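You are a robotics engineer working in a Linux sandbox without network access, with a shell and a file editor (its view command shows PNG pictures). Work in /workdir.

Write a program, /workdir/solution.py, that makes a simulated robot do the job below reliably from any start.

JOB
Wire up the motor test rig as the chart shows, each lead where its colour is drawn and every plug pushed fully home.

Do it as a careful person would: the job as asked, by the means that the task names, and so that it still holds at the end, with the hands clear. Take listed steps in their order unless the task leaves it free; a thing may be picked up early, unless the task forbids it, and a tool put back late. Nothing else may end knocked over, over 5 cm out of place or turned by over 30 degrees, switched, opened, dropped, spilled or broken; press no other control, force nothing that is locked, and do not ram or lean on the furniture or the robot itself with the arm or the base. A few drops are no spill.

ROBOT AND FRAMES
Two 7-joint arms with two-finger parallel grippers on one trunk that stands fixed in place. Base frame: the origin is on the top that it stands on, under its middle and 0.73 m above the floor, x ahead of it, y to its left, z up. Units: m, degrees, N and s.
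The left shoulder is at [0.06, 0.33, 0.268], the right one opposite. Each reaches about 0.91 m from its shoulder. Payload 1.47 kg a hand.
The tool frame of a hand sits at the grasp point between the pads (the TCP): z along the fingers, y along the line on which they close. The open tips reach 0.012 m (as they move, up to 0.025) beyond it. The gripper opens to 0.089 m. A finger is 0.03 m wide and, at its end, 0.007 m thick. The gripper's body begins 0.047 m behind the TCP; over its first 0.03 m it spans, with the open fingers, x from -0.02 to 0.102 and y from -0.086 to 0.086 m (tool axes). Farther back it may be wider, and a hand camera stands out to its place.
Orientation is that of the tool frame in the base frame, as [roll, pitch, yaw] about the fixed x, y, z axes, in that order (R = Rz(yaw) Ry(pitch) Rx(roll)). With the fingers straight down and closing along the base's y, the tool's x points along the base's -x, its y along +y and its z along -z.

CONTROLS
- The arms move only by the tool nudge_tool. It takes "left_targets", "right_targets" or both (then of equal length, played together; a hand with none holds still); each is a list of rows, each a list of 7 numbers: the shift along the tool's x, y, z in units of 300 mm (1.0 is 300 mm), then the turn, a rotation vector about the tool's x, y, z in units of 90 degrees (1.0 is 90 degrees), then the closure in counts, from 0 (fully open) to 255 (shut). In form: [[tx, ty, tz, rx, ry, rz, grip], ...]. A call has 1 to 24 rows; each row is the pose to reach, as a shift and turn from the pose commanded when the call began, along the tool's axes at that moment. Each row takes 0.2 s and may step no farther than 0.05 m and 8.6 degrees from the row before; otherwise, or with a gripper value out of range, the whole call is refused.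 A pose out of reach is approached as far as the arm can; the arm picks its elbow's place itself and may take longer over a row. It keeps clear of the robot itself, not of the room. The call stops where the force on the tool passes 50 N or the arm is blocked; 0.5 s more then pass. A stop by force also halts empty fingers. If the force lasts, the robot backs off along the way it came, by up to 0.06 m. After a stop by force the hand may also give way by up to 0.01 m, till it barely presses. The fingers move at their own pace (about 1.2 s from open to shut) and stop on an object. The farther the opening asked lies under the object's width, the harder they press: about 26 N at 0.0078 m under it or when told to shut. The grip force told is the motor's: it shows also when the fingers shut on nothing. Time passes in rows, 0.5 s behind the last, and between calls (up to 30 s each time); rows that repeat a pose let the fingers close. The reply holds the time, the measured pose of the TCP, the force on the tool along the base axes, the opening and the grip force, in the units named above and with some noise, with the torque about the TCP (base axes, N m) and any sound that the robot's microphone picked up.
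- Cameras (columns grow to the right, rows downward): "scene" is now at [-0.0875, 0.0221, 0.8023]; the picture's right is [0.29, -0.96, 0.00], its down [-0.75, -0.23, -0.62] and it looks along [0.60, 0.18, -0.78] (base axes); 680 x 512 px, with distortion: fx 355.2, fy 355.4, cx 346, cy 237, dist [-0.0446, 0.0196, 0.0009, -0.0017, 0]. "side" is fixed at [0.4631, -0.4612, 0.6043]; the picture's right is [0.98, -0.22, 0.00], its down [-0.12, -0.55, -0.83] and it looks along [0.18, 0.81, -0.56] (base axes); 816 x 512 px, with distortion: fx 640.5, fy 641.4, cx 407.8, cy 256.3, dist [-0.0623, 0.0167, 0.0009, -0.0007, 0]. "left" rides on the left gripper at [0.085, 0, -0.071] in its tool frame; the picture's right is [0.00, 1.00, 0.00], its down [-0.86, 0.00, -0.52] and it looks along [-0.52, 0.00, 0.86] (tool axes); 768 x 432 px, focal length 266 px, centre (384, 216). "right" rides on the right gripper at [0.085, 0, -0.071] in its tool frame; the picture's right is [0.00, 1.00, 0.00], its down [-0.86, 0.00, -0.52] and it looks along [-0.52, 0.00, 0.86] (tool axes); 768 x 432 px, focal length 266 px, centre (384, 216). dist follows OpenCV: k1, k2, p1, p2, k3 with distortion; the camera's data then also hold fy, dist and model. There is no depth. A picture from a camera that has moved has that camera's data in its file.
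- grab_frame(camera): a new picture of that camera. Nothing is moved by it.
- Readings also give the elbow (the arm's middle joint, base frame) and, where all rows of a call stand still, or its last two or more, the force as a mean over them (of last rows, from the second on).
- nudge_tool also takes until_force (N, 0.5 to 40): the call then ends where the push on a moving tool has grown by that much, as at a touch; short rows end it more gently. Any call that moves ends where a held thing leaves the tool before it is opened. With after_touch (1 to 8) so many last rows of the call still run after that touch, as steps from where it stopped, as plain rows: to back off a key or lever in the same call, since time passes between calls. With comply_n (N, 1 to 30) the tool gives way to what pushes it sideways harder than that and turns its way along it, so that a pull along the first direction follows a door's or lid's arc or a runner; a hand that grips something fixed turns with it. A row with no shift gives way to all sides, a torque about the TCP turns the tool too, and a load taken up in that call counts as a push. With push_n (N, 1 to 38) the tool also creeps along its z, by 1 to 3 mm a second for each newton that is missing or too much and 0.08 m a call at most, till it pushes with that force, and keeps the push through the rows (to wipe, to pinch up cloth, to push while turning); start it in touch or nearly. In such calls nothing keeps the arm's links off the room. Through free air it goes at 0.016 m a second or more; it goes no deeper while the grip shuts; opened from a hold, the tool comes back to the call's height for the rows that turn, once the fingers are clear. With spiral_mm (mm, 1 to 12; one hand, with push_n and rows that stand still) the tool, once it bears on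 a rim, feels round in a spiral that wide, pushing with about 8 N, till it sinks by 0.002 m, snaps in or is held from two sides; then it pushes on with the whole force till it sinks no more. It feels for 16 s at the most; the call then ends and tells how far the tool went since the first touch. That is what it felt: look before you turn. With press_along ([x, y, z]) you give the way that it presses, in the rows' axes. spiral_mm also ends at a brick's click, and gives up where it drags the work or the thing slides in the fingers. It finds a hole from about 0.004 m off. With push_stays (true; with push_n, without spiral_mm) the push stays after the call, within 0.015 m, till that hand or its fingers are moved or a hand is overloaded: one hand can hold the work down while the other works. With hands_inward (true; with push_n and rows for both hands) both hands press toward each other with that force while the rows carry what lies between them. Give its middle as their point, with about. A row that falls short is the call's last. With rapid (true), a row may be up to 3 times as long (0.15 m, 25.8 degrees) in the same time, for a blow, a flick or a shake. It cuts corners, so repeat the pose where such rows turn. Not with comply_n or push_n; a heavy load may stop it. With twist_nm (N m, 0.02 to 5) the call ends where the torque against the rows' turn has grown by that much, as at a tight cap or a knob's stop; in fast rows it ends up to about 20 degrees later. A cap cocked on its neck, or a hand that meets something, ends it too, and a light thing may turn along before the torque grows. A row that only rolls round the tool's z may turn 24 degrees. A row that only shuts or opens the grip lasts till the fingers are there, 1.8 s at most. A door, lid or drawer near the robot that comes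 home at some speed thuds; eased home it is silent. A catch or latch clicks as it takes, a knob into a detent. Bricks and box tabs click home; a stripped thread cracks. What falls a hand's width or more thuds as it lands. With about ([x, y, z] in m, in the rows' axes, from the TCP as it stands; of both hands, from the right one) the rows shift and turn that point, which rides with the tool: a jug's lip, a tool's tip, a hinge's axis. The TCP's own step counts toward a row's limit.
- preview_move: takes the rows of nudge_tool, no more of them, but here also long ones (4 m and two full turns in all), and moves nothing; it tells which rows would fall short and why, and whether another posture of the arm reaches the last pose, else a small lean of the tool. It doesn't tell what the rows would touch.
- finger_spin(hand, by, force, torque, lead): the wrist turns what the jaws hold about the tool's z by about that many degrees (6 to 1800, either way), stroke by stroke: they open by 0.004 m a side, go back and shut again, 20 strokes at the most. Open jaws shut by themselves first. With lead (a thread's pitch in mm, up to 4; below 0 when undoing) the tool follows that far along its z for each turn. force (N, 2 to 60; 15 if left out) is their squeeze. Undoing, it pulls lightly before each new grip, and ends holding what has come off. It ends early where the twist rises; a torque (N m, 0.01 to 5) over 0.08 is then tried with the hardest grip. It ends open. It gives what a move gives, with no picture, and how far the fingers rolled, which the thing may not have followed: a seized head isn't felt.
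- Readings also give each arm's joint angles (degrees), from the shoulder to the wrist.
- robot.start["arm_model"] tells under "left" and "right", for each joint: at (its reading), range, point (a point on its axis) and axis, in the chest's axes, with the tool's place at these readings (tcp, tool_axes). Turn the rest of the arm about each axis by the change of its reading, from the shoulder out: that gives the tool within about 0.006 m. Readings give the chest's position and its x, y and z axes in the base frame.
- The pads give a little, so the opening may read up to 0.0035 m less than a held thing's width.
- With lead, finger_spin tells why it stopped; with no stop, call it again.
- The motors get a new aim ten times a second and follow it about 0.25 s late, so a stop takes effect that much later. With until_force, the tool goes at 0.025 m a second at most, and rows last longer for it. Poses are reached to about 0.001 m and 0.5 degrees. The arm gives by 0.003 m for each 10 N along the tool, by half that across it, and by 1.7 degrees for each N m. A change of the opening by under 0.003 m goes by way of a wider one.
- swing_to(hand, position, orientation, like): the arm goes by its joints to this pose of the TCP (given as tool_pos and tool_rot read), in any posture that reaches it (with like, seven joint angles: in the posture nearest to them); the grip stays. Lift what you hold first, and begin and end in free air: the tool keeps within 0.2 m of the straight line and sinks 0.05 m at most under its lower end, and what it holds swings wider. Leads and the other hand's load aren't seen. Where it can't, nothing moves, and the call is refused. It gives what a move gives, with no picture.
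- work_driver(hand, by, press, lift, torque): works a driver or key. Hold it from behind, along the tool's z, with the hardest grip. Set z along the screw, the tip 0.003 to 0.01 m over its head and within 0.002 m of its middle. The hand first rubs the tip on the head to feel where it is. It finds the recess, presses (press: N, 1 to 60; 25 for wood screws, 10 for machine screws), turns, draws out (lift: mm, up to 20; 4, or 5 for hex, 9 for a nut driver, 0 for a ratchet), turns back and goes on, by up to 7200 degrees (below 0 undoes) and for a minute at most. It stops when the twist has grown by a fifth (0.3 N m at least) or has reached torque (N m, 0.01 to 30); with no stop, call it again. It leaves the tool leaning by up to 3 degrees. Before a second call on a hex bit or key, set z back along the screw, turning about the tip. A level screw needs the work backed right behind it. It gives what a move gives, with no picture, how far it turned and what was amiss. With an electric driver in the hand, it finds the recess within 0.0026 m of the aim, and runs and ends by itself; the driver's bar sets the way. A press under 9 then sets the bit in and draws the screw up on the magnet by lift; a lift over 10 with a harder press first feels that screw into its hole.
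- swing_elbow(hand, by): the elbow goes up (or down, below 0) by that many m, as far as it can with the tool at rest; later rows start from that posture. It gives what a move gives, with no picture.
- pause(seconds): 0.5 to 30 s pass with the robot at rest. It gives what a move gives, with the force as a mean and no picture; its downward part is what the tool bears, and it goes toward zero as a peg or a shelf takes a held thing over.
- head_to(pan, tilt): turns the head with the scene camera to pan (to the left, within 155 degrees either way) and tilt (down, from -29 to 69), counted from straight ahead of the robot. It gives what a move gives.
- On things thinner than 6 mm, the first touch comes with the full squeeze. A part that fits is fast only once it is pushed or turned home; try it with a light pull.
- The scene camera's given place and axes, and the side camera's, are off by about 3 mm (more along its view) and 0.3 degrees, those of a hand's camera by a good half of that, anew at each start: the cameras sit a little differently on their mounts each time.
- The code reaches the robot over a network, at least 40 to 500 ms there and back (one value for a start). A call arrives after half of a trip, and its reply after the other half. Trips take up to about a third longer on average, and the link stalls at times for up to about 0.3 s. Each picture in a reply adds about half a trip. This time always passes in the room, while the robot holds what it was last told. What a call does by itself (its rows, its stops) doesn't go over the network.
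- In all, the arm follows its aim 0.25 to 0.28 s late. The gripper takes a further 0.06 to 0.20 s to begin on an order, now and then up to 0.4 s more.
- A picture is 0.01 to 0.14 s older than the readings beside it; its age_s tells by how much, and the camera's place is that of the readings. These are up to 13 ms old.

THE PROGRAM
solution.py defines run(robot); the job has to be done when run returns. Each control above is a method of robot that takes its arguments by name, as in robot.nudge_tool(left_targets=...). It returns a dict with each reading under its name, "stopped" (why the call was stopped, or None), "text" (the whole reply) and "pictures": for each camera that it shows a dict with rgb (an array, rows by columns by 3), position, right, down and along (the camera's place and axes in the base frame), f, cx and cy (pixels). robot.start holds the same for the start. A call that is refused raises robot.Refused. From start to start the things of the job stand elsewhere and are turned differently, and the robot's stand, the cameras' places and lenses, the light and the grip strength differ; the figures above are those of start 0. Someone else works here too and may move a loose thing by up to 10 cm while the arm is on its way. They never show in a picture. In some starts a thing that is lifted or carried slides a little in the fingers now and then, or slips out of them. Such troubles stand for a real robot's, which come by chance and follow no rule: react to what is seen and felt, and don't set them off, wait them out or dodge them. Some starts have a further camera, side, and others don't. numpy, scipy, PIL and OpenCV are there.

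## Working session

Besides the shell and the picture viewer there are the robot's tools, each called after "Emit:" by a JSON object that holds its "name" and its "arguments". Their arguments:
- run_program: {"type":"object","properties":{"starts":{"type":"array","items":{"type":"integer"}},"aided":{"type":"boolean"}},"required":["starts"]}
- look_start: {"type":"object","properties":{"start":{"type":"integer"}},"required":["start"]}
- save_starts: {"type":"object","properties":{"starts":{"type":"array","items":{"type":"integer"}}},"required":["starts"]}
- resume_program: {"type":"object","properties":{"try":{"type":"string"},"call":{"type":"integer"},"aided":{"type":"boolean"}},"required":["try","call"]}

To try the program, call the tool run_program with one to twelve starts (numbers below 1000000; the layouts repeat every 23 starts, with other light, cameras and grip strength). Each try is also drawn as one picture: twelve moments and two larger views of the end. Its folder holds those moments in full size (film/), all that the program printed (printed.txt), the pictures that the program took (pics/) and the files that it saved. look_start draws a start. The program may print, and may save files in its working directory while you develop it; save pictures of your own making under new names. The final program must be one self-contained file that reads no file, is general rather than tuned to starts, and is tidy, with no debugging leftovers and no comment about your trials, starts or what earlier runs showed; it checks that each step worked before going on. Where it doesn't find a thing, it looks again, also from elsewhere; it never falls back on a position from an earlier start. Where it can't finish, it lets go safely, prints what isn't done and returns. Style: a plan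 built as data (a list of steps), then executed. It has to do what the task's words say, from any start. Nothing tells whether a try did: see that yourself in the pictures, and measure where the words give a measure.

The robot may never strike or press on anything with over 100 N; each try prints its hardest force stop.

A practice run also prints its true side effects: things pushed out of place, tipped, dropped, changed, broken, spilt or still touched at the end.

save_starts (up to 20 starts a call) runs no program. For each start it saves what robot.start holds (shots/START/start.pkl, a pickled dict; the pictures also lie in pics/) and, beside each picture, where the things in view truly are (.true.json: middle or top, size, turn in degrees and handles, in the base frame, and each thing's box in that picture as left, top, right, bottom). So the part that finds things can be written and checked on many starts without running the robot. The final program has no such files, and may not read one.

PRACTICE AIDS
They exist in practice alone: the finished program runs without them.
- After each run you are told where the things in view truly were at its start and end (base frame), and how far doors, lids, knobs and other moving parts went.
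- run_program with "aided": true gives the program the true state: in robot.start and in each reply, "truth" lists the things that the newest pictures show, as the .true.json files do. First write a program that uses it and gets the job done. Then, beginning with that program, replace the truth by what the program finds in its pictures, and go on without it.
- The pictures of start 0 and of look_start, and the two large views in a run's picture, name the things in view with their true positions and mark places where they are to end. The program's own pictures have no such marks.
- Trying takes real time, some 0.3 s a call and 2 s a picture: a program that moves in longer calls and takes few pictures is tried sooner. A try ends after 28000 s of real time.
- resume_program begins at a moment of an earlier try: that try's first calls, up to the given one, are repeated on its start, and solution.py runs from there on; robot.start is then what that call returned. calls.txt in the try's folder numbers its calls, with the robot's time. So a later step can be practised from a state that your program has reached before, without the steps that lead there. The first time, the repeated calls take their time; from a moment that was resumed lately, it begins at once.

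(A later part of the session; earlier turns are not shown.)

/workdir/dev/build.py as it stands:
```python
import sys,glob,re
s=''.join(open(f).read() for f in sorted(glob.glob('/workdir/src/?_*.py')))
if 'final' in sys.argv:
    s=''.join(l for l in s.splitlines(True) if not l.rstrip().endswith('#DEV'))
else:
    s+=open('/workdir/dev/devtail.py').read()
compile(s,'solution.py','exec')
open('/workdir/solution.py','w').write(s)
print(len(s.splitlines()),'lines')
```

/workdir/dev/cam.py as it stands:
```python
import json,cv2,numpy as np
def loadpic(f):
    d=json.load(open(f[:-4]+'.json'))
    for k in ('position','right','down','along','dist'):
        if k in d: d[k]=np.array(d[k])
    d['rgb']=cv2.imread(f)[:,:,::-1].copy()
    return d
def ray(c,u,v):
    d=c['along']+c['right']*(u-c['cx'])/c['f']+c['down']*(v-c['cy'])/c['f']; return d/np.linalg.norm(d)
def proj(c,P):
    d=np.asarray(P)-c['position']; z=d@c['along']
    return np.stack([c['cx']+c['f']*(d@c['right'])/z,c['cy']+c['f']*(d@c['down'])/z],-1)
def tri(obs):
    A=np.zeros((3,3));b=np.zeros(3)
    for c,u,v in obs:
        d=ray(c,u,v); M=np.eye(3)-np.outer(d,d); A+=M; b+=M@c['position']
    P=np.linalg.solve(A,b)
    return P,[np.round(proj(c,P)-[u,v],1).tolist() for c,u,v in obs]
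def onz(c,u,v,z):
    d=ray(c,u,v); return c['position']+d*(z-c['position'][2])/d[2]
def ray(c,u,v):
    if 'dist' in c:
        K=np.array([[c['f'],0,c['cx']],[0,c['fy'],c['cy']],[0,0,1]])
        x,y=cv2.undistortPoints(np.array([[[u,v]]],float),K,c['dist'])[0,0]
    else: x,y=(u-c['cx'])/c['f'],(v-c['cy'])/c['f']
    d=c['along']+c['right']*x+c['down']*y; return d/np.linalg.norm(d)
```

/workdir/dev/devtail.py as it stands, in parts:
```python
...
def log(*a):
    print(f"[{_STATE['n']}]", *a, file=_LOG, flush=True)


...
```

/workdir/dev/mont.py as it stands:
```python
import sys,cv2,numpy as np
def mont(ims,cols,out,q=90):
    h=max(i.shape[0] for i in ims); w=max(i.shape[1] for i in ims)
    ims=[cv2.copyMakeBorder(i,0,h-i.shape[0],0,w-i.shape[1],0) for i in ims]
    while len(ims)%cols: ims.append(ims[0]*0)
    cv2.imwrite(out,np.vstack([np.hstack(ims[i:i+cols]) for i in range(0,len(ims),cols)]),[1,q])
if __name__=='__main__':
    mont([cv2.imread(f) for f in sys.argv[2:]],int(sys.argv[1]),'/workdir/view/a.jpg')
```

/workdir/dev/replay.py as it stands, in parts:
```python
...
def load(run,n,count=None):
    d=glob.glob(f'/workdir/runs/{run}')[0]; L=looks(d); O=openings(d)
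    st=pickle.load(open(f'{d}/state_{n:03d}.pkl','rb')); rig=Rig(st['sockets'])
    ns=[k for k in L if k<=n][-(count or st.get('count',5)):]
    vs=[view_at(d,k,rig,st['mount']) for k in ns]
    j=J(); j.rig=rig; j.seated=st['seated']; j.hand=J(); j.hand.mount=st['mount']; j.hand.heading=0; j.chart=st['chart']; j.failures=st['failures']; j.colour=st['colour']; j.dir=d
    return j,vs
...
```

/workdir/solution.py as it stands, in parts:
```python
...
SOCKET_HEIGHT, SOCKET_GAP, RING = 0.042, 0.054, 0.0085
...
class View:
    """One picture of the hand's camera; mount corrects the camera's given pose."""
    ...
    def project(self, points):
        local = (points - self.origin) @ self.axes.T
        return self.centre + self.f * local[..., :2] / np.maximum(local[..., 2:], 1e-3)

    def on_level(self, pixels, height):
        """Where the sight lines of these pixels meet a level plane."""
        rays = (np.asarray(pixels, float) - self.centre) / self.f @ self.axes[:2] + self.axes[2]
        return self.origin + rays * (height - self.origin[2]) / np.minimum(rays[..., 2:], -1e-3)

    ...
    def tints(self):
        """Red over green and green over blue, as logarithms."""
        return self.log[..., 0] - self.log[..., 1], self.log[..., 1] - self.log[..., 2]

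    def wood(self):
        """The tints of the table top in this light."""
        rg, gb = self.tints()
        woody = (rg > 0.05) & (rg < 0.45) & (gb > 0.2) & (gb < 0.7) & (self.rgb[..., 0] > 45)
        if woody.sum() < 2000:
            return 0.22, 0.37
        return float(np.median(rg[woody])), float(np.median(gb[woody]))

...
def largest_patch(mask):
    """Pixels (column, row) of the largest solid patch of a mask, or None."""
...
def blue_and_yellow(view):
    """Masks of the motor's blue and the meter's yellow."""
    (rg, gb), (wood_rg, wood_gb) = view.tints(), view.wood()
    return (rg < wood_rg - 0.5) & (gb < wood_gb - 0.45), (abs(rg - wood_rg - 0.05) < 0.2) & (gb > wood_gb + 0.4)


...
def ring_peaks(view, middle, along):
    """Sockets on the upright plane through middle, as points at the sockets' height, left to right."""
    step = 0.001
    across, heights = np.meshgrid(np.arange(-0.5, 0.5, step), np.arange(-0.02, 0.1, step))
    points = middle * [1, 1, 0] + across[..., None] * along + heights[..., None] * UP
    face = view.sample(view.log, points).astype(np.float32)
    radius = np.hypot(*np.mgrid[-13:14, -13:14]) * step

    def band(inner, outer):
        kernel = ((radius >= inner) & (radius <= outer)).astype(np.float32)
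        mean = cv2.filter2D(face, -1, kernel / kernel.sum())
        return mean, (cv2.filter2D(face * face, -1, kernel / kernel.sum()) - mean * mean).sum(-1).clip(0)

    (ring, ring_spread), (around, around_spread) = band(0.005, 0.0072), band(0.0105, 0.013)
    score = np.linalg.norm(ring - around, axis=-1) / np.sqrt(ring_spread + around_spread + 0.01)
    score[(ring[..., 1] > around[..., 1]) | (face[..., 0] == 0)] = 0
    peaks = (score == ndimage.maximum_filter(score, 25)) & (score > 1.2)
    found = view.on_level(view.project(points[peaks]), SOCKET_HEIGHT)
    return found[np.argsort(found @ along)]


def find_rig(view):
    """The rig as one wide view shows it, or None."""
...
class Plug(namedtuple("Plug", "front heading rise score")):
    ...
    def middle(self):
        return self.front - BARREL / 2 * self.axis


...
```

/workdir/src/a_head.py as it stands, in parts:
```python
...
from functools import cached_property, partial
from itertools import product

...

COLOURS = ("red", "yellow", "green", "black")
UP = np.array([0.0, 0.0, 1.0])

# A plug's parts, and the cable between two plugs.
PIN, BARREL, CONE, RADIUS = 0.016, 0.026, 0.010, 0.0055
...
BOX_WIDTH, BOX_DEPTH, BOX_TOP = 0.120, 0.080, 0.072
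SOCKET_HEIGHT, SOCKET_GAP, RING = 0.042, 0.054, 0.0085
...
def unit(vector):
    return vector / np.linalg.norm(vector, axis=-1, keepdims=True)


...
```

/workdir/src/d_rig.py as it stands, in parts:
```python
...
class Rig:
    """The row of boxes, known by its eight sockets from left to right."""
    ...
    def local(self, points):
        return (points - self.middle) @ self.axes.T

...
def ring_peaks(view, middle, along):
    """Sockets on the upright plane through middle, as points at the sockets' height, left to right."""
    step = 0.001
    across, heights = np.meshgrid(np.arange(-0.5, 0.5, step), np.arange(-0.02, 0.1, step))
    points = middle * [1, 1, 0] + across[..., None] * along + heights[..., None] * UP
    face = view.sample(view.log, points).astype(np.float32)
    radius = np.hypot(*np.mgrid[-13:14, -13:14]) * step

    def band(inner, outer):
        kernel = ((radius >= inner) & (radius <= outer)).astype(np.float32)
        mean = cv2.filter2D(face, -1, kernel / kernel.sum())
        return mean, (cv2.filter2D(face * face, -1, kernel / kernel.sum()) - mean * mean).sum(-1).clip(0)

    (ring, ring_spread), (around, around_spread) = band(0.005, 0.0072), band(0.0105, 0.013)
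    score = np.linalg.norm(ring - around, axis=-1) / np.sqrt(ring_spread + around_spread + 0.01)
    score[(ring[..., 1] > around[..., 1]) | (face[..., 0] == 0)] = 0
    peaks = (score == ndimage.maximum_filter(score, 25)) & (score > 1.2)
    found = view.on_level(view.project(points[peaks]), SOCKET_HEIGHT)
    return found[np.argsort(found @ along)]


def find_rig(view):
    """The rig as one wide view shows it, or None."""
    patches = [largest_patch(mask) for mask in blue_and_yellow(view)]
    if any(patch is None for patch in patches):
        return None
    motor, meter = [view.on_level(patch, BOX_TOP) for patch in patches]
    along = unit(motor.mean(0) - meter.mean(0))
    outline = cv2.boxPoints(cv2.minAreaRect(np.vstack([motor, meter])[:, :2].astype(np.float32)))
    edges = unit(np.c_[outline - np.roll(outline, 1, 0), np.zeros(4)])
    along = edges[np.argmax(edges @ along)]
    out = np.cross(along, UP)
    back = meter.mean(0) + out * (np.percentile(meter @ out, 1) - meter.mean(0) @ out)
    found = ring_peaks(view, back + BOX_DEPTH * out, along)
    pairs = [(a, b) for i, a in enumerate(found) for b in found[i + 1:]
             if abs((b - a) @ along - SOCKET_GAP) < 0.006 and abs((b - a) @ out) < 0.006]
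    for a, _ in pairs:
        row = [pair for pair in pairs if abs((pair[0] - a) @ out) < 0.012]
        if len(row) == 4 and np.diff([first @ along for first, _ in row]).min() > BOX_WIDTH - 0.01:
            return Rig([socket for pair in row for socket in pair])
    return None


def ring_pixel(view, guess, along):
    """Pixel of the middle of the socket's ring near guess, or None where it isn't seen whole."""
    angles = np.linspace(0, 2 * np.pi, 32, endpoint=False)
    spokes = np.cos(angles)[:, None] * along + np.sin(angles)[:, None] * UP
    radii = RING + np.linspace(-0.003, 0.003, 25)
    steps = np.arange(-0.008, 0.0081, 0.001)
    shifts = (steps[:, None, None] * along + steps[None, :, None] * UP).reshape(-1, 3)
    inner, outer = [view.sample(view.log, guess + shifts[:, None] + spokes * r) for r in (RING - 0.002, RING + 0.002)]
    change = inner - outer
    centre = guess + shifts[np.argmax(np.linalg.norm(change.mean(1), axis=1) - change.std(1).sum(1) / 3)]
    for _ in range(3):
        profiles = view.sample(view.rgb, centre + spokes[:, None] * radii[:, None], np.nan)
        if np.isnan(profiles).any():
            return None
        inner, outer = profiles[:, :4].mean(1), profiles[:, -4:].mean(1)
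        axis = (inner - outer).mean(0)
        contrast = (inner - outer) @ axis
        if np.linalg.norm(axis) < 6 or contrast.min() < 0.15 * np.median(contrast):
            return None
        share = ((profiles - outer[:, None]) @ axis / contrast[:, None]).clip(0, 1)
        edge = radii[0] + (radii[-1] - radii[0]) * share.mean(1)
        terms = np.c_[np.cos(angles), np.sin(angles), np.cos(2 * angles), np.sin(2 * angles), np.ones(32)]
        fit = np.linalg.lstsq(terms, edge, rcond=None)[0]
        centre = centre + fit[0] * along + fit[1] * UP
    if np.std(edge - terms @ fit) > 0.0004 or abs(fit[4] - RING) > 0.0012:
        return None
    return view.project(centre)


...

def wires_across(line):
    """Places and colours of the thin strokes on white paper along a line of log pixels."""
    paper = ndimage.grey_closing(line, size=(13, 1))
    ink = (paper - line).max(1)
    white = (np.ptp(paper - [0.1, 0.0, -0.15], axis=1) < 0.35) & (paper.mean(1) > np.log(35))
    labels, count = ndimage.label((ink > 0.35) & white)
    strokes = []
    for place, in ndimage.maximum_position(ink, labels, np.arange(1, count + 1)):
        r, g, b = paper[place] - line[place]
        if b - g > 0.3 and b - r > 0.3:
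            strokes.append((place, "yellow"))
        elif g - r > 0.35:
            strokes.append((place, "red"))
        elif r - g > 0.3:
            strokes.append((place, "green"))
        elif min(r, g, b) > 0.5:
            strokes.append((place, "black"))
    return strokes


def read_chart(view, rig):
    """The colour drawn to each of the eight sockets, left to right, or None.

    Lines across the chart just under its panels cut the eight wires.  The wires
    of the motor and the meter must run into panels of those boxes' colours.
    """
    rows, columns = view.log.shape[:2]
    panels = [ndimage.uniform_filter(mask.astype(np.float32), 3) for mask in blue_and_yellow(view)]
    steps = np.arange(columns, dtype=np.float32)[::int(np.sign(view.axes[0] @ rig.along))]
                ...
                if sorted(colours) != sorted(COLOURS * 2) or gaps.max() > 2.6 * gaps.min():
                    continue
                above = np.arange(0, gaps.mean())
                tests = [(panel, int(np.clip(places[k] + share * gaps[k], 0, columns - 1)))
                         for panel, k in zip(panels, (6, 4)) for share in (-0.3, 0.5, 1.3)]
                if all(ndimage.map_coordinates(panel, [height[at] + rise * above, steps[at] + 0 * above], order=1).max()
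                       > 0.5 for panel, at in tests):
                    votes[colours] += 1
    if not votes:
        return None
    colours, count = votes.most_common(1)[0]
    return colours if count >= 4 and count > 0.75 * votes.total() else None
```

View /workdir/view/a.png

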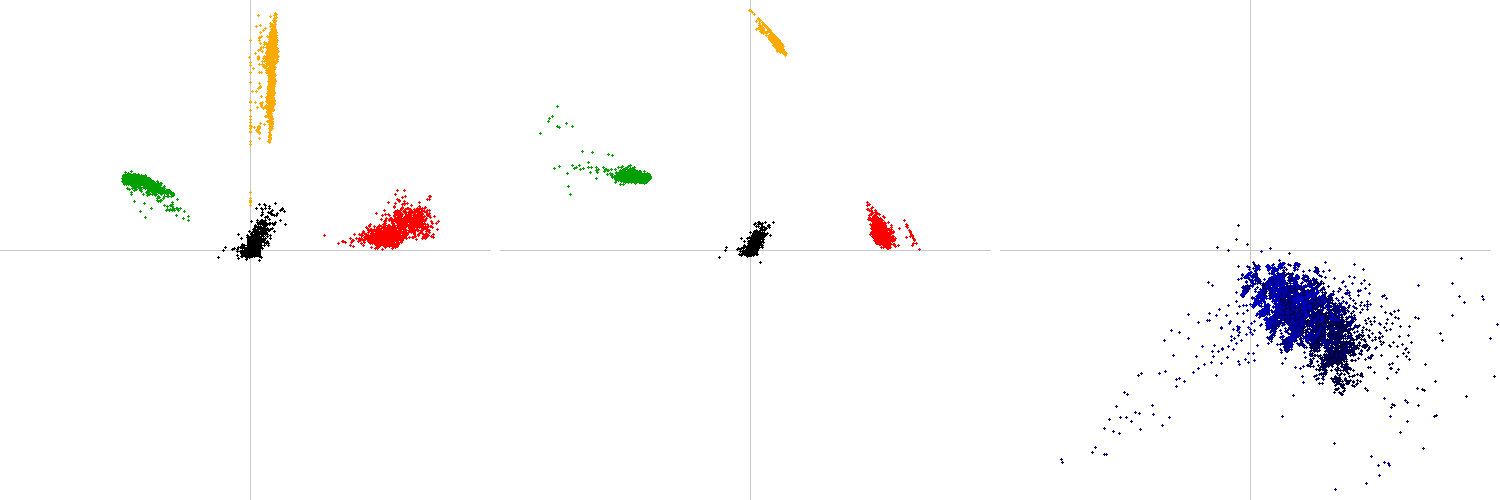

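```bash
cd /workdir && python3 - <<'E'
p='src/d_rig.py'; s=open(p).read()
a=s.index('def wires_across'); b=s.index('def read_chart')
s=s[:a]+'''def wires_across(line):
    """Places and colours of the thin strokes on white paper along a line of log pixels."""
    paper = ndimage.grey_closing(line, size=(13, 1))
    ink = (paper - line).max(1)
    white = (np.ptp(paper - [0.1, 0.0, -0.15], axis=1) < 0.45) & (paper.mean(1) > np.log(25))
    labels, count = ndimage.label((ink > 0.35) & white)
    strokes = []
    for place, in ndimage.maximum_position(ink, labels, np.arange(1, count + 1)):
        likeness = unit(INKS) @ unit(paper[place] - line[place])
        if likeness.max() > 0.94:
            strokes.append((place, COLOURS[likeness.argmax()]))
    return strokes


'''+s[b:]
open(p,'w').write(s)
p='src/a_head.py'; s=open(p).read()
s=s.replace('''COLOURS = ("red", "yellow", "green", "black")
''','''COLOURS = ("red", "yellow", "green", "black")
# In what proportion ink of these colours takes red, green and blue out of white.
INKS = np.array([[0.12, 0.67, 0.73], [0.02, 0.12, 0.99], [0.77, 0.27, 0.58], [0.58, 0.58, 0.58]])
''')
open(p,'w').write(s)
E
python3 dev/build.py; cat > dev/t_chart.py <<'E'
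import sys,os,glob,json,time
sys.path.insert(0,'/workdir/dev')
from cam import loadpic
os.chdir('/tmp'); src=open('/workdir/solution.py').read().replace("    if not votes:\n","    global VOTES; VOTES=votes\n    if not votes:\n"); exec(src)
fs=json.load(open('/workdir/dev/chartpics.json'))
class R: along=np.array([1,1,0])/2**.5
def go(f):
    v=View(loadpic(f),0.089); t=time.time(); c=read_chart(v,R); (rg,gb),(wr,wg)=v.tints(),v.wood()
    sub=(slice(225,300),slice(120,420))
    bl=ndimage.binary_erosion((rg-wr<-0.3)&(gb-wg<-0.25),iterations=2)[sub]; ye=ndimage.binary_erosion((abs(rg-wr)<0.3)&(gb-wg>0.3),iterations=2)[sub]
    return f[14:25],c and ''.join(x[0] for x in c),[n for _,n in VOTES.most_common()],np.round([np.median(x[sub][m]) for m in (bl,ye) for x in (rg-wr,gb-wg)],2),round(time.time()-t,1)
from multiprocessing import Pool
with Pool(os.cpu_count()) as p:
    for r in p.map(go,fs): print(*r)
E
python3 dev/t_chart.py
```

```text
1316 lines
009_start0/ rybryggb [31] [-0.63 -0.55  0.07  1.07] 2.8
009_start14 rybryggb [24] [-0.64 -0.58  0.05  1.03] 2.2
009_start17 rybryggb [33] [-0.64 -0.55  0.08  1.14] 1.9
009_start22 rybryggb [33] [-0.62 -0.51  0.1   1.14] 2.1
009_start3/ rybryggb [38] [-0.64 -0.52  0.12  1.2 ] 1.9
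009_start8/ rybryggb [29] [-0.62 -0.51  0.09  1.13] 2.1
010_start0/ rybryggb [29] [-0.63 -0.55  0.07  1.08] 2.7
010_start14 rybryggb [23] [-0.64 -0.58  0.05  1.02] 3.2
010_start3/ rybryggb [36] [-0.63 -0.52  0.12  1.18] 3.4
010_start8/ rybryggb [29] [-0.62 -0.52  0.08  1.13] 2.2
012_start0/ rybryggb [30] [-0.63 -0.55  0.07  1.08] 2.0
012_start14 rybryggb [23] [-0.64 -0.58  0.05  1.03] 2.0
012_start3/ rybryggb [33] [-0.63 -0.52  0.12  1.19] 2.2
012_start8/ rybryggb [32] [-0.62 -0.51  0.09  1.14] 2.6
013_start14 rybryggb [23] [-0.64 -0.58  0.06  1.03] 2.1
013_start8/ rybryggb [30] [-0.62 -0.51  0.09  1.14] 2.1
016_start0/ rybryggb [32] [-0.63 -0.55  0.07  1.07] 2.0
016_start14 rybryggb [21] [-0.65 -0.58  0.06  1.04] 1.9
016_start8/ rybryggb [32] [-0.62 -0.51  0.08  1.13] 1.9
017_start26 rybryggb [34] [-0.62 -0.54  0.08  1.09] 1.9
017_start34 rybryggb [31] [-0.66 -0.6   0.05  1.01] 2.2
017_start35 rybryggb [31] [-0.67 -0.6   0.05  1.  ] 2.4
017_start36 rybryggb [38] [-0.63 -0.55  0.07  1.03] 2.0
017_start38 rybryggb [26] [-0.6  -0.48  0.14  1.24] 1.9
020_start24 rybryggb [34] [-0.67 -0.63  0.05  1.02] 2.0
020_start25 rybryggb [33] [-0.68 -0.64  0.03  0.98] 2.0
020_start27 rybryggb [31] [-0.69 -0.64  0.03  1.  ] 1.8
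020_start28 rybryggb [30] [-0.62 -0.5   0.08  1.12] 2.1
020_start40 rybryggb [46] [-0.61 -0.5   0.09  1.12] 2.0
020_start42 rybryggb [33] [-0.66 -0.6   0.06  1.  ] 2.0
023_start29 rybryggb [30] [-0.69 -0.6   0.06  1.06] 2.0
023_start30 rybryggb [33] [-0.58 -0.46  0.13  1.21] 1.9
023_start32 rybryggb [32] [-0.65 -0.59  0.06  1.03] 1.9
023_start33 rybryggb [34] [-0.64 -0.57  0.06  1.06] 1.9
023_start39 rybryggb [29] [-0.64 -0.55  0.1   1.13] 1.9
023_start41 rybryggb [37] [-0.62 -0.52  0.09  1.12] 2.0
023_start43 rybryggb [37] [-0.61 -0.47  0.14  1.24] 2.0
023_start44 rybryggb [42] [-0.64 -0.57  0.09  1.08] 1.9
023_start45 rybryggb [33] [-0.64 -0.56  0.06  1.07] 2.0
027_start46 rybryggb [36] [-0.63 -0.53  0.07  1.1 ] 2.1
027_start47 rybryggb [31] [-0.59 -0.47  0.1   1.14] 2.4
027_start48 rybryggb [29] [-0.68 -0.64  0.03  0.97] 2.1
027_start49 rybryggb [35] [-0.67 -0.63  0.04  0.99] 2.4
027_start50 rybryggb [32] [-0.65 -0.57  0.06  1.06] 1.9
027_start51 None [] [-0.58 -0.44  0.14  1.23] 2.2
027_start51 None [] [-0.58 -0.44  0.13  1.25] 2.4
027_start51 None [] [-0.57 -0.43  0.14  1.22] 2.4
027_start51 None [] [-0.57 -0.43  0.14  1.23] 2.0
027_start51 None [] [-0.57 -0.44  0.14  1.23] 2.0
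027_start52 rybryggb [43] [-0.68 -0.64  0.04  0.96] 2.2
027_start53 rybryggb [31] [-0.61 -0.46  0.14  1.28] 2.3
027_start54 rybryggb [27] [-0.65 -0.61  0.05  1.04] 2.2
027_start55 rybryggb [35] [-0.68 -0.64  0.03  0.95] 1.9
027_start56 rybryggb [33] [-0.58 -0.46  0.15  1.23] 2.2
027_start57 rybryggb [34] [-0.7  -0.67  0.01  0.91] 2.0
```

```bash
cd /workdir && cat > dev/t_search.py <<'E'
import sys,os,glob,json,time
sys.path.insert(0,'/workdir/dev')
from cam import loadpic
os.chdir('/tmp'); exec(open('/workdir/solution.py').read())
fs=[]
for d in sorted(glob.glob('/workdir/runs/0[12]*_start*')):
    for f in sorted(glob.glob(d+'/pics/*_left.json'))[1:2]:
        c=json.load(open(f))
        if c['position'][2]>0.3: fs.append(f[:-5]+'.png')
fs=list({f.split('/')[3].split('_')[1]:f for f in fs}.values())
def go(f):
    v=View(loadpic(f),0.089); (rg,gb),(wr,wg)=v.tints(),v.wood(); out=[]
    for m in blue_and_yellow(v):
        p=largest_patch(m); s=cv2.morphologyEx(m.astype(np.uint8), cv2.MORPH_OPEN, np.ones((7, 7), np.uint8))
        a=sorted(cv2.connectedComponentsWithStats(s)[2][1:,4])[::-1][:2]
        out.append((np.percentile((rg-wr)[p[:,1],p[:,0]],[10,50,90]).round(2).tolist(),np.percentile((gb-wg)[p[:,1],p[:,0]],[10,50,90]).round(2).tolist(),[int(x) for x in a]))
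    r=find_rig(v)
    return f[14:25],np.round([wr,wg],2),*out,r and np.round(r.middle[:2]*1000)
from multiprocessing import Pool
with Pool(os.cpu_count()) as p:
    for r in p.map(go,fs): print(*r)
E
python3 dev/t_search.py
```

```text
016_start0/ [0.24 0.36] ([-0.74, -0.69, -0.57], [-0.64, -0.63, -0.57], [3686]) ([0.01, 0.07, 0.12], [0.6, 0.98, 1.2], [6074, 478]) [484. 321.]
016_start14 [0.24 0.35] ([-0.74, -0.69, -0.58], [-0.64, -0.63, -0.59], [3925]) ([0.02, 0.04, 0.13], [0.61, 0.95, 1.1], [5347, 190]) [520. 357.]
012_start3/ [0.24 0.34] ([-0.74, -0.69, -0.57], [-0.63, -0.61, -0.54], [3818]) ([0.03, 0.05, 0.11], [0.66, 1.0, 1.19], [5650, 3000]) [519. 357.]
016_start8/ [0.24 0.41] ([-0.76, -0.7, -0.58], [-0.66, -0.64, -0.57], [4144]) ([0.01, 0.04, 0.1], [0.64, 1.01, 1.21], [5572, 210]) [520. 354.]
017_start26 [0.24 0.36] ([-0.71, -0.66, -0.58], [-0.64, -0.62, -0.59], [2908, 622]) ([0.03, 0.05, 0.13], [0.65, 0.95, 1.11], [5526, 187]) [517. 355.]
017_start34 [0.21 0.34] ([-0.75, -0.7, -0.59], [-0.65, -0.64, -0.59], [4038]) ([0.02, 0.04, 0.12], [0.65, 0.95, 1.09], [4986, 204]) [520. 354.]
017_start35 [0.16 0.32] ([-0.74, -0.69, -0.59], [-0.64, -0.63, -0.58], [3983]) ([0.02, 0.03, 0.11], [0.6, 0.92, 1.07], [5436, 191]) [522. 357.]
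017_start36 [0.28 0.36] ([-0.72, -0.67, -0.58], [-0.65, -0.63, -0.59], [3941, 111]) ([0.01, 0.03, 0.11], [0.61, 0.93, 1.11], [5545, 485]) [519. 357.]
017_start38 [0.2  0.37] ([-0.72, -0.67, -0.58], [-0.63, -0.62, -0.57], [3861]) ([0.03, 0.05, 0.11], [0.62, 0.98, 1.12], [5369, 2025]) [520. 354.]
020_start24 [0.23 0.35] ([-0.75, -0.69, -0.57], [-0.66, -0.64, -0.59], [4151]) ([0.01, 0.03, 0.11], [0.64, 0.95, 1.09], [5650, 356]) [521. 357.]
020_start25 [0.17 0.32] ([-0.71, -0.66, -0.57], [-0.63, -0.61, -0.57], [3933, 189]) ([0.03, 0.05, 0.12], [0.61, 0.94, 1.09], [5614, 575]) [520. 358.]
020_start27 [0.21 0.33] ([-0.75, -0.69, -0.56], [-0.65, -0.63, -0.57], [4070]) ([0.02, 0.04, 0.11], [0.63, 0.96, 1.14], [5556, 215]) [520. 359.]
020_start28 [0.22 0.39] ([-0.74, -0.68, -0.57], [-0.64, -0.63, -0.57], [3744]) ([0.02, 0.07, 0.13], [0.59, 0.95, 1.16], [6065, 222]) [483. 323.]
020_start40 [0.24 0.4 ] ([-0.74, -0.69, -0.58], [-0.65, -0.63, -0.58], [3868]) ([0.01, 0.03, 0.1], [0.63, 0.97, 1.13], [5648, 202]) None
020_start42 [0.22 0.32] ([-0.75, -0.69, -0.57], [-0.64, -0.62, -0.56], [4059, 49]) ([0.03, 0.05, 0.11], [0.62, 0.97, 1.15], [5611, 251]) [520. 357.]
023_start29 [0.15 0.27] ([-0.75, -0.69, -0.59], [-0.63, -0.61, -0.56], [3911, 100]) ([0.03, 0.05, 0.11], [0.63, 0.97, 1.12], [5570, 227]) [519. 355.]
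023_start30 [0.26 0.38] ([-0.71, -0.67, -0.58], [-0.63, -0.62, -0.58], [2892, 629]) ([0.04, 0.06, 0.14], [0.67, 1.01, 1.17], [5435, 380]) [520. 358.]
023_start32 [0.27 0.41] ([-0.73, -0.68, -0.56], [-0.68, -0.65, -0.59], [4119]) ([0.02, 0.04, 0.09], [0.61, 0.94, 1.13], [5566, 209]) [519. 357.]
023_start33 [0.24 0.36] ([-0.75, -0.7, -0.56], [-0.66, -0.64, -0.57], [4191]) ([0.0, 0.02, 0.1], [0.6, 0.96, 1.14], [5641, 240]) [519. 359.]
023_start39 [0.22 0.35] ([-0.74, -0.68, -0.58], [-0.64, -0.63, -0.58], [3897]) ([0.03, 0.05, 0.13], [0.62, 1.0, 1.16], [5550, 1339]) [519. 355.]
023_start41 [0.2 0.4] ([-0.77, -0.7, -0.57], [-0.66, -0.64, -0.55], [4170]) ([0.02, 0.04, 0.11], [0.66, 1.03, 1.24], [5699, 307]) [518. 355.]
023_start43 [0.2  0.38] ([-0.74, -0.68, -0.57], [-0.63, -0.62, -0.56], [3331]) ([0.04, 0.08, 0.12], [0.66, 1.02, 1.23], [6145, 1134]) [485. 322.]
023_start44 [0.19 0.33] ([-0.72, -0.67, -0.58], [-0.64, -0.62, -0.58], [2949, 603]) ([0.03, 0.05, 0.13], [0.61, 0.94, 1.07], [5629, 1618]) None
023_start45 [0.19 0.36] ([-0.72, -0.66, -0.56], [-0.65, -0.63, -0.58], [4055]) ([0.02, 0.04, 0.12], [0.61, 0.95, 1.1], [5483, 189]) [518. 358.]
027_start46 [0.25 0.38] ([-0.74, -0.68, -0.57], [-0.65, -0.63, -0.58], [3266]) ([0.02, 0.07, 0.12], [0.64, 0.98, 1.21], [6116, 271]) [485. 321.]
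027_start47 [0.29 0.4 ] ([-0.72, -0.67, -0.58], [-0.64, -0.62, -0.58], [3921]) ([0.01, 0.03, 0.1], [0.61, 0.95, 1.11], [5807, 185]) [521. 358.]
027_start48 [0.18 0.28] ([-0.73, -0.68, -0.57], [-0.64, -0.62, -0.55], [4190]) ([0.03, 0.05, 0.13], [0.62, 0.92, 1.06], [5266, 933]) [520. 358.]
027_start49 [0.25 0.36] ([-0.76, -0.7, -0.56], [-0.67, -0.65, -0.55], [4390]) ([0.01, 0.03, 0.1], [0.62, 0.95, 1.15], [5643, 331]) [521. 358.]
027_start50 [0.21 0.36] ([-0.75, -0.7, -0.59], [-0.65, -0.64, -0.59], [3944, 49]) ([0.02, 0.04, 0.12], [0.61, 0.97, 1.12], [5529, 225]) [520. 358.]
027_start51 [0.2 0.4] ([-0.7, -0.65, -0.57], [-0.61, -0.6, -0.56], [2417, 656]) ([0.05, 0.11, 0.17], [0.66, 1.04, 1.22], [6205, 702]) [485. 323.]
027_start52 [0.21 0.29] ([-0.73, -0.68, -0.58], [-0.63, -0.62, -0.58], [3661]) ([0.02, 0.04, 0.11], [0.63, 0.92, 1.05], [5701, 2982]) [518. 360.]
027_start53 [0.26 0.43] ([-0.76, -0.7, -0.57], [-0.66, -0.63, -0.56], [4172]) ([0.03, 0.06, 0.11], [0.66, 1.09, 1.31], [5421, 225]) [520. 355.]
027_start54 [0.18 0.33] ([-0.72, -0.67, -0.58], [-0.64, -0.62, -0.58], [3911]) ([0.02, 0.04, 0.13], [0.59, 0.96, 1.12], [5415, 503]) [520. 360.]
027_start55 [0.23 0.3 ] ([-0.74, -0.69, -0.58], [-0.65, -0.63, -0.57], [4157]) ([0.03, 0.05, 0.1], [0.63, 0.94, 1.11], [5643, 185]) [518. 357.]
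027_start56 [0.24 0.39] ([-0.74, -0.68, -0.59], [-0.65, -0.63, -0.59], [3686, 32]) ([0.03, 0.04, 0.12], [0.67, 0.96, 1.14], [5687, 2406]) None
027_start57 [0.19 0.35] ([-0.75, -0.69, -0.56], [-0.68, -0.65, -0.58], [4380, 161]) ([0.0, 0.02, 0.08], [0.6, 0.92, 1.1], [5545, 570]) [519. 359.]
```

```bash
cd /workdir && sed -i 's/return (rg < wood_rg - 0.5) \& (gb < wood_gb - 0.45), (abs(rg - wood_rg - 0.05) < 0.2) \& (gb > wood_gb + 0.4)/return (rg < wood_rg - 0.4) \& (gb < wood_gb - 0.3), (abs(rg - wood_rg - 0.08) < 0.2) \& (gb > wood_gb + 0.4)/' src/c_view.py && python3 dev/build.py && python3 dev/t_search.py | awk '{print $1, $(NF-1), $NF}' | tr '\n' '|'; python3 dev/t_chart.py | awk '{print $2,$3}' | tr '\n' '|'; for d in 020_start40 023_start44 027_start56; do ls runs/$d/pics/*left.png | head -4; done; python3 dev/mont.py 2 $(for d in 020_start40 023_start44 027_start56 027_start57; do ls runs/$d/pics/*left.png | sed -n 2p; done)
```

```text
1316 lines
016_start0/ [484. 321.]|016_start14 [520. 357.]|012_start3/ [519. 357.]|016_start8/ [520. 354.]|017_start26 [517. 355.]|017_start34 [520. 354.]|017_start35 [522. 357.]|017_start36 [519. 357.]|017_start38 [520. 354.]|020_start24 [521. 357.]|020_start25 [520. 359.]|020_start27 [520. 359.]|020_start28 [483. 323.]|020_start40 202]) None|020_start42 [520. 356.]|023_start29 [519. 355.]|023_start30 [520. 358.]|023_start32 [519. 357.]|023_start33 [519. 359.]|023_start39 [519. 355.]|023_start41 [519. 355.]|023_start43 [485. 322.]|023_start44 2600]) None|023_start45 [518. 358.]|027_start46 [485. 321.]|027_start47 [521. 358.]|027_start48 [520. 358.]|027_start49 [521. 358.]|027_start50 [520. 358.]|027_start51 [485. 322.]|027_start52 [518. 360.]|027_start53 [520. 355.]|027_start54 [520. 360.]|027_start55 [518. 357.]|027_start56 3052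]) None|027_start57 [519. 359.]|rybryggb [31]|rybryggb [24]|rybryggb [33]|rybryggb [33]|rybryggb [38]|rybryggb [29]|rybryggb [29]|rybryggb [27]|rybryggb [36]|rybryggb [29]|rybryggb [30]|rybryggb [25]|rybryggb [33]|rybryggb [32]|rybryggb [23]|rybryggb [30]|rybryggb [32]|rybryggb [26]|rybryggb [32]|rybryggb [34]|rybryggb [31]|rybryggb [31]|rybryggb [38]|rybryggb [26]|rybryggb [34]|rybryggb [33]|rybryggb [31]|rybryggb [30]|rybryggb [46]|rybryggb [33]|rybryggb [30]|rybryggb [34]|rybryggb [32]|rybryggb [34]|rybryggb [29]|rybryggb [37]|rybryggb [37]|rybryggb [42]|rybryggb [33]|rybryggb [36]|rybryggb [33]|rybryggb [29]|rybryggb [35]|rybryggb [32]|rybryggb [28]|rybryggb [35]|rybryggb [35]|rybryggb [34]|rybryggb [29]|rybryggb [43]|rybryggb [32]|rybryggb [27]|rybryggb [35]|rybryggb [37]|rybryggb [34]|runs/020_start40/pics/000_left.png
runs/020_start40/pics/006_left.png
runs/020_start40/pics/010_left.png
runs/020_start40/pics/012_left.png
runs/023_start44/pics/000_left.png
runs/023_start44/pics/007_left.png
runs/023_start44/pics/011_left.png
runs/023_start44/pics/013_left.png
runs/027_start56/pics/000_left.png
runs/027_start56/pics/006_left.png
runs/027_start56/pics/010_left.png
runs/027_start56/pics/012_left.png
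```

View /workdir/view/a.jpg

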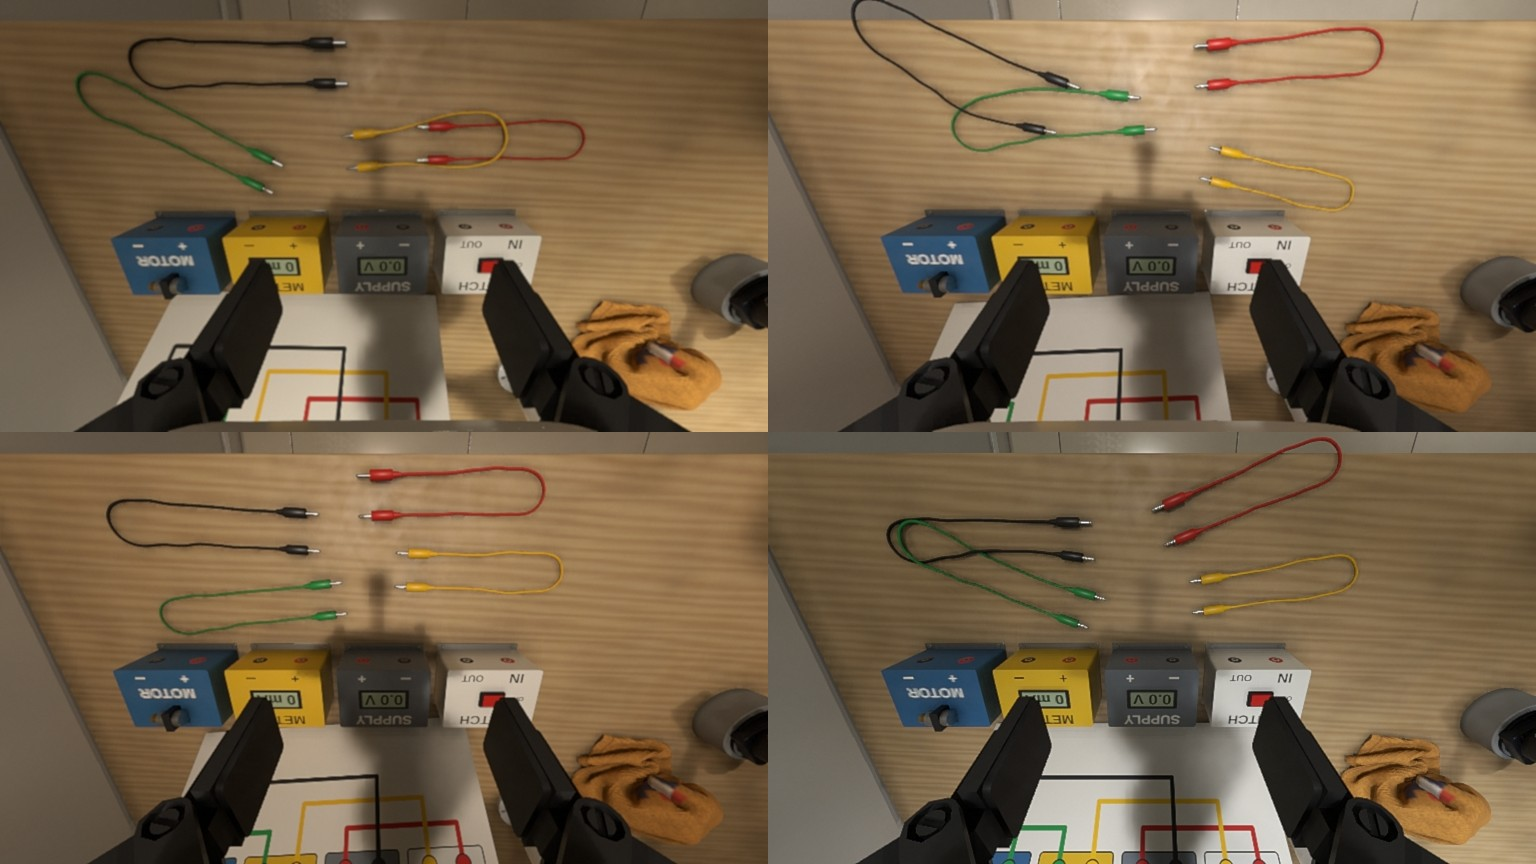

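```bash
cd /workdir && cat > /tmp/t4.py <<'E'
import sys,os,glob,json,time
sys.path.insert(0,'/workdir/dev')
from cam import loadpic
os.chdir('/tmp'); src=open('/workdir/solution.py').read().replace("    found = view.on_level(view.project(points[peaks]), SOCKET_HEIGHT)\n","    global DBG; pk=(score == ndimage.maximum_filter(score, 25)) & (score > 0.6); DBG=sorted(zip((across[pk]*1000).round().astype(int).tolist(),(heights[pk]*1000).round().astype(int).tolist(),score[pk].astype(float).round(1).tolist()))\n    found = view.on_level(view.project(points[peaks]), SOCKET_HEIGHT)\n"); exec(src)
for d,ns in (('020_start40',(6,10)),('023_start44',(7,11)),('027_start56',(6,10)),('027_start57',(6,)),('027_start51',(7,))):
    for n in ns:
        f=f'/workdir/runs/{d}/pics/{n:03d}_left.png'
        if not os.path.exists(f): f=sorted(glob.glob(f'/workdir/runs/{d}/pics/*left.png'))[1]
        v=View(loadpic(f),0.089); r=find_rig(v); print(d,n,r is not None,[x for x in DBG if -400<x[0]<300])
E
python3 /tmp/t4.py
```

```text
020_start40 6 False [(-324, 48, 0.8), (-314, 99, 1.0), (-312, 0, 1.0), (-288, 45, 2.9), (-276, 99, 1.1), (-234, 45, 2.7), (-234, 93, 0.7), (-197, -8, 0.6), (-196, 75, 0.8), (-192, 29, 1.1), (-173, 10, 0.8), (-165, 99, 0.6), (-154, 45, 2.4), (-145, 9, 0.7), (-122, 8, 0.8), (-99, 44, 2.2), (-79, 11, 1.2), (-60, 86, 0.9), (-43, 17, 0.7), (-29, 62, 0.8), (-23, 99, 0.8), (-21, 18, 0.6), (-17, 42, 1.2), (-5, 62, 0.7), (19, 61, 0.7), (25, 99, 1.1), (30, 18, 0.7), (38, 42, 1.5), (53, 62, 0.7), (55, 17, 0.8), (61, 99, 1.1), (65, -8, 0.7), (79, 35, 0.9), (110, 10, 0.7), (113, 99, 0.8), (122, 41, 2.0), (145, 8, 0.7), (165, 99, 1.0), (176, 41, 1.4), (192, 4, 0.8), (215, -20, 0.6), (241, 87, 0.8), (274, 63, 0.7), (279, 7, 0.6)]
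020_start40 10 True [(-395, 53, 0.6), (-328, 41, 0.9), (-325, 85, 0.7), (-318, 99, 0.8), (-291, 43, 3.1), (-286, 88, 1.1), (-275, -3, 0.8), (-237, 43, 3.2), (-231, 90, 0.9), (-220, -2, 0.9), (-195, 90, 1.1), (-194, 28, 0.8), (-194, 57, 1.1), (-174, 6, 1.0), (-155, 43, 2.8), (-148, 5, 0.8), (-148, 99, 0.7), (-129, 4, 0.9), (-105, 12, 0.7), (-101, 43, 1.9), (-97, 99, 0.7), (-80, 12, 1.0), (-72, 99, 1.0), (-57, 40, 0.9), (-29, 99, 0.9), (-17, 42, 1.3), (-17, 64, 0.7), (-7, 17, 0.6), (4, 63, 0.7), (20, 87, 0.6), (37, 42, 1.6), (39, 64, 0.7), (53, 99, 1.1), (55, 15, 0.6), (66, -9, 0.8), (78, 27, 0.9), (105, 99, 0.9), (114, 9, 0.7), (120, 42, 2.1), (146, 7, 0.6), (157, 99, 1.0), (174, 42, 1.5), (190, 73, 0.6), (195, 0, 0.7), (219, -20, 0.6), (268, 9, 0.6)]
023_start44 7 False [(-331, 36, 0.8), (-322, -20, 0.8), (-313, 99, 0.8), (-294, 34, 3.1), (-282, 87, 1.2), (-237, 34, 3.0), (-236, 86, 1.3), (-198, 64, 1.0), (-195, 19, 1.1), (-170, -9, 1.0), (-158, 99, 0.7), (-154, 35, 2.4), (-150, -9, 0.7), (-129, -9, 0.8), (-107, -10, 0.8), (-98, 34, 2.2), (-91, 99, 0.7), (-83, -10, 0.8), (-57, 77, 0.8), (-30, 54, 0.8), (-14, 33, 1.2), (11, 54, 0.7), (30, 55, 0.7), (30, 91, 0.6), (37, 8, 0.7), (42, 33, 1.7), (58, 8, 0.9), (58, 55, 0.7), (61, 99, 1.0), (70, -20, 0.8), (83, 28, 0.9), (111, 99, 0.9), (126, 1, 0.7), (127, 34, 2.0), (140, 1, 0.7), (165, 99, 0.8), (181, 34, 1.4), (199, -4, 0.7), (199, 66, 0.6), (214, -20, 0.8), (246, 83, 0.8), (268, 2, 0.6), (281, 57, 0.7), (283, 0, 0.6)]
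023_start44 11 True [(-332, 31, 0.8), (-328, 78, 0.8), (-318, 99, 1.0), (-294, 33, 2.8), (-288, 82, 1.2), (-240, 84, 1.3), (-238, 33, 3.0), (-226, -12, 0.6), (-198, -20, 0.7), (-196, 19, 0.7), (-195, 84, 1.1), (-193, 49, 1.1), (-168, -6, 1.0), (-156, 99, 1.0), (-153, 33, 2.3), (-138, -6, 0.9), (-112, 0, 0.7), (-98, 35, 1.9), (-98, 99, 0.6), (-77, 1, 1.1), (-72, 99, 1.0), (-54, 34, 0.9), (-43, 7, 0.7), (-25, 55, 0.7), (-25, 89, 0.7), (-13, 33, 1.3), (-5, 55, 0.7), (25, 80, 0.6), (29, 56, 0.7), (43, 34, 1.6), (52, 99, 1.1), (58, 56, 0.7), (73, -20, 0.8), (83, 41, 0.8), (84, 19, 0.9), (103, 99, 0.9), (127, 35, 2.0), (137, 0, 0.7), (154, 99, 0.8), (156, -1, 0.7), (175, 81, 0.7), (181, 35, 1.4), (194, 69, 0.7), (198, -4, 0.8), (198, 99, 0.9), (217, -20, 0.7), (241, 30, 0.6), (279, 1, 0.6)]
027_start56 6 False [(-378, 99, 0.7), (-327, 44, 0.8), (-316, -3, 0.8), (-314, 99, 0.8), (-290, 42, 2.7), (-281, 91, 1.1), (-237, 43, 2.7), (-235, 93, 0.9), (-198, 72, 1.0), (-193, 27, 1.3), (-171, 2, 1.1), (-166, 99, 0.7), (-155, 43, 2.5), (-139, 99, 0.6), (-133, 2, 0.8), (-109, 1, 0.8), (-101, 43, 2.1), (-86, 2, 1.0), (-60, 84, 0.8), (-44, 15, 0.7), (-29, 64, 0.7), (-23, 99, 0.7), (-18, 43, 1.2), (24, 99, 1.3), (25, 64, 0.7), (36, 43, 1.7), (52, 64, 0.8), (54, 15, 0.8), (60, 99, 1.1), (69, -19, 0.6), (76, 39, 0.9), (90, 14, 0.8), (108, 12, 0.7), (112, 99, 0.8), (118, 44, 2.1), (133, 12, 0.8), (157, 11, 0.8), (165, 99, 0.9), (172, 44, 1.4), (188, 8, 0.9), (191, 64, 0.6), (214, -20, 0.7), (226, 43, 0.6), (240, 88, 0.7), (267, 67, 0.8), (269, 11, 0.7), (299, -20, 0.6)]
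027_start56 10 True [(-398, 51, 0.6), (-328, 39, 0.8), (-326, 83, 0.7), (-318, 99, 0.9), (-291, 40, 3.1), (-286, 87, 1.1), (-278, -4, 1.0), (-240, 89, 1.1), (-239, -7, 0.8), (-237, 40, 3.3), (-219, -6, 0.8), (-196, 24, 0.8), (-194, 53, 1.1), (-194, 90, 1.1), (-176, 2, 1.0), (-154, 40, 2.6), (-151, 99, 0.8), (-129, 0, 0.9), (-105, 8, 0.7), (-100, 41, 1.8), (-98, 99, 0.8), (-78, 8, 1.0), (-71, 99, 1.0), (-70, -20, 0.6), (-54, 33, 0.9), (-45, 13, 0.7), (-27, 61, 0.7), (-15, 39, 1.3), (-6, 13, 0.7), (9, 61, 0.7), (23, 84, 0.6), (25, 61, 0.7), (26, 11, 0.6), (40, 39, 1.6), (53, 99, 1.1), (55, 61, 0.8), (57, 10, 0.7), (74, -20, 0.7), (80, 25, 1.0), (104, 99, 1.0), (112, 6, 0.7), (124, 40, 2.0), (136, 5, 0.7), (157, 99, 0.9), (159, 4, 0.7), (178, 39, 1.4), (196, 0, 0.7), (199, 99, 0.8), (220, -20, 0.7), (225, 35, 0.6), (268, 6, 0.6)]
027_start57 6 True [(-330, 41, 0.8), (-318, -7, 1.0), (-314, 99, 0.7), (-293, 41, 3.1), (-290, -6, 0.6), (-282, 91, 0.9), (-238, 41, 3.0), (-236, 91, 0.9), (-195, 25, 1.0), (-195, 83, 0.9), (-174, 5, 1.0), (-165, 99, 0.7), (-155, 41, 2.7), (-153, 5, 0.8), (-133, 5, 0.7), (-123, 62, 0.6), (-100, 41, 2.5), (-92, 99, 0.6), (-81, 4, 1.0), (-60, 85, 0.9), (-44, 13, 0.6), (-26, 62, 0.8), (-22, 99, 0.7), (-17, 41, 1.6), (1, 62, 0.7), (22, 13, 0.6), (26, 99, 0.8), (38, 40, 1.8), (41, 12, 0.6), (54, 63, 0.8), (56, 12, 0.7), (60, 99, 1.1), (64, -8, 0.6), (76, 60, 0.7), (78, 35, 0.9), (104, 7, 0.7), (112, 99, 0.8), (121, 41, 2.2), (138, 7, 0.6), (165, 99, 0.9), (175, 41, 1.7), (194, 72, 0.7), (196, 0, 0.7), (220, 42, 0.6), (240, 88, 0.8), (253, 37, 0.6), (263, 10, 0.7), (272, 64, 0.8), (290, -20, 0.7)]
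027_start51 7 True [(-347, 22, 0.6), (-333, 74, 0.7), (-331, -20, 0.8), (-313, 99, 1.1), (-308, 21, 2.8), (-293, 74, 1.0), (-250, 23, 2.9), (-245, 75, 1.1), (-205, 36, 1.1), (-188, 99, 1.0), (-185, -5, 0.9), (-162, 27, 2.1), (-154, -4, 0.7), (-115, 87, 0.7), (-106, 29, 2.2), (-92, -20, 1.1), (-67, 70, 1.0), (-67, 89, 1.0), (-65, 51, 0.9), (-62, 20, 0.6), (-22, 56, 0.7), (-22, 89, 0.7), (-21, 30, 1.5), (-17, -20, 0.8), (-15, 4, 0.7), (26, 79, 0.7), (31, 55, 0.8), (34, 32, 1.7), (51, 55, 0.7), (53, 6, 0.9), (57, 99, 1.0), (73, 40, 0.9), (89, 4, 0.8), (107, 99, 0.9), (116, 36, 2.4), (126, 5, 0.8), (161, 99, 0.8), (169, 37, 1.6), (185, 4, 0.8), (188, 59, 0.7), (203, -20, 0.7), (244, 87, 0.7), (264, 9, 0.7), (271, 64, 0.7), (283, -20, 0.6)]
```

```bash
cd /workdir && python3 - <<'E'
p='src/d_rig.py'; s=open(p).read()
s=s.replace('''    """Sockets on the upright plane through middle, as points at the sockets' height, left to right."""''','''    """Rings on the upright plane through middle, left to right: points at the sockets' height, and their scores."""''')
s=s.replace('''(score > 1.2)
    found = view.on_level(view.project(points[peaks]), SOCKET_HEIGHT)
    return found[np.argsort(found @ along)]
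''','''(score > 0.85)
    found = view.on_level(view.project(points[peaks]), SOCKET_HEIGHT)
    order = np.argsort(found @ along)
    return found[order], score[peaks][order]
''')
a=s.index("    found = ring_peaks(view"); b=s.index("def ring_pixel")
s=s[:a]+'''    found, scores = ring_peaks(view, back + BOX_DEPTH * out, along)
    pairs = [(i, j) for i, j in combinations(range(len(found)), 2)
             if np.linalg.norm(found[j] - found[i] - SOCKET_GAP * along) < 0.007]
    rows = [row for row in map(np.ravel, combinations(pairs, 4)) if scores[row].mean() > 1.4]
    for row in sorted(rows, key=lambda row: -scores[row].mean()):
        rig = Rig(found[row])
        places = rig.local(rig.sockets)
        if abs(places[:, 1]).max() < 0.006 and np.diff(places[::2, 0]).min() > BOX_WIDTH - 0.01:
            return rig
    return None


'''+s[b:]
open(p,'w').write(s)
p='src/a_head.py'; s=open(p).read()
s=s.replace("from itertools import product","from itertools import combinations, product")
open(p,'w').write(s)
E
python3 dev/build.py; time python3 dev/t_search.py | awk '{print $1, $(NF-1), $NF}' | tr '\n' '|'; cat runs/027_start46/printed.txt | uniq -c; ls runs/027_start46/pics | wc -l; tail -3 runs/027_start46/calls.txt
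```

```text
1319 lines
016_start0/ [484. 321.]|016_start14 [520. 357.]|012_start3/ [519. 357.]|016_start8/ [520. 354.]|017_start26 [517. 355.]|017_start34 [520. 354.]|017_start35 [522. 357.]|017_start36 [519. 357.]|017_start38 [520. 354.]|020_start24 [521. 357.]|020_start25 [520. 359.]|020_start27 [520. 359.]|020_start28 [483. 323.]|020_start40 [520. 359.]|020_start42 [520. 356.]|023_start29 [519. 355.]|023_start30 [520. 358.]|023_start32 [519. 357.]|023_start33 [519. 359.]|023_start39 [519. 355.]|023_start41 [519. 355.]|023_start43 [485. 322.]|023_start44 [521. 357.]|023_start45 [518. 358.]|027_start46 [485. 321.]|027_start47 [521. 358.]|027_start48 [520. 358.]|027_start49 [521. 358.]|027_start50 [520. 358.]|027_start51 [485. 322.]|027_start52 [518. 360.]|027_start53 [520. 355.]|027_start54 [520. 360.]|027_start55 [518. 357.]|027_start56 [520. 359.]|027_start57 [519. 359.]|      2 Trying to wire the green lead: something lies under the fingers.
      5 Trying to wire the black lead: the fingers can't get at it.
      2 Trying to wire the red lead: the fingers didn't close on what they should.
     14 Trying to wire the black lead: the fingers can't get at it.
      1 Not done: wire the black lead; see all plugs sit in their sockets.
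464
872 1543.9 s swing_elbow
873 1544.3 s grab_frame
874 1549.8 s nudge_tool
real	0m3.884s
user	0m6.792s
sys	0m0.458s
```

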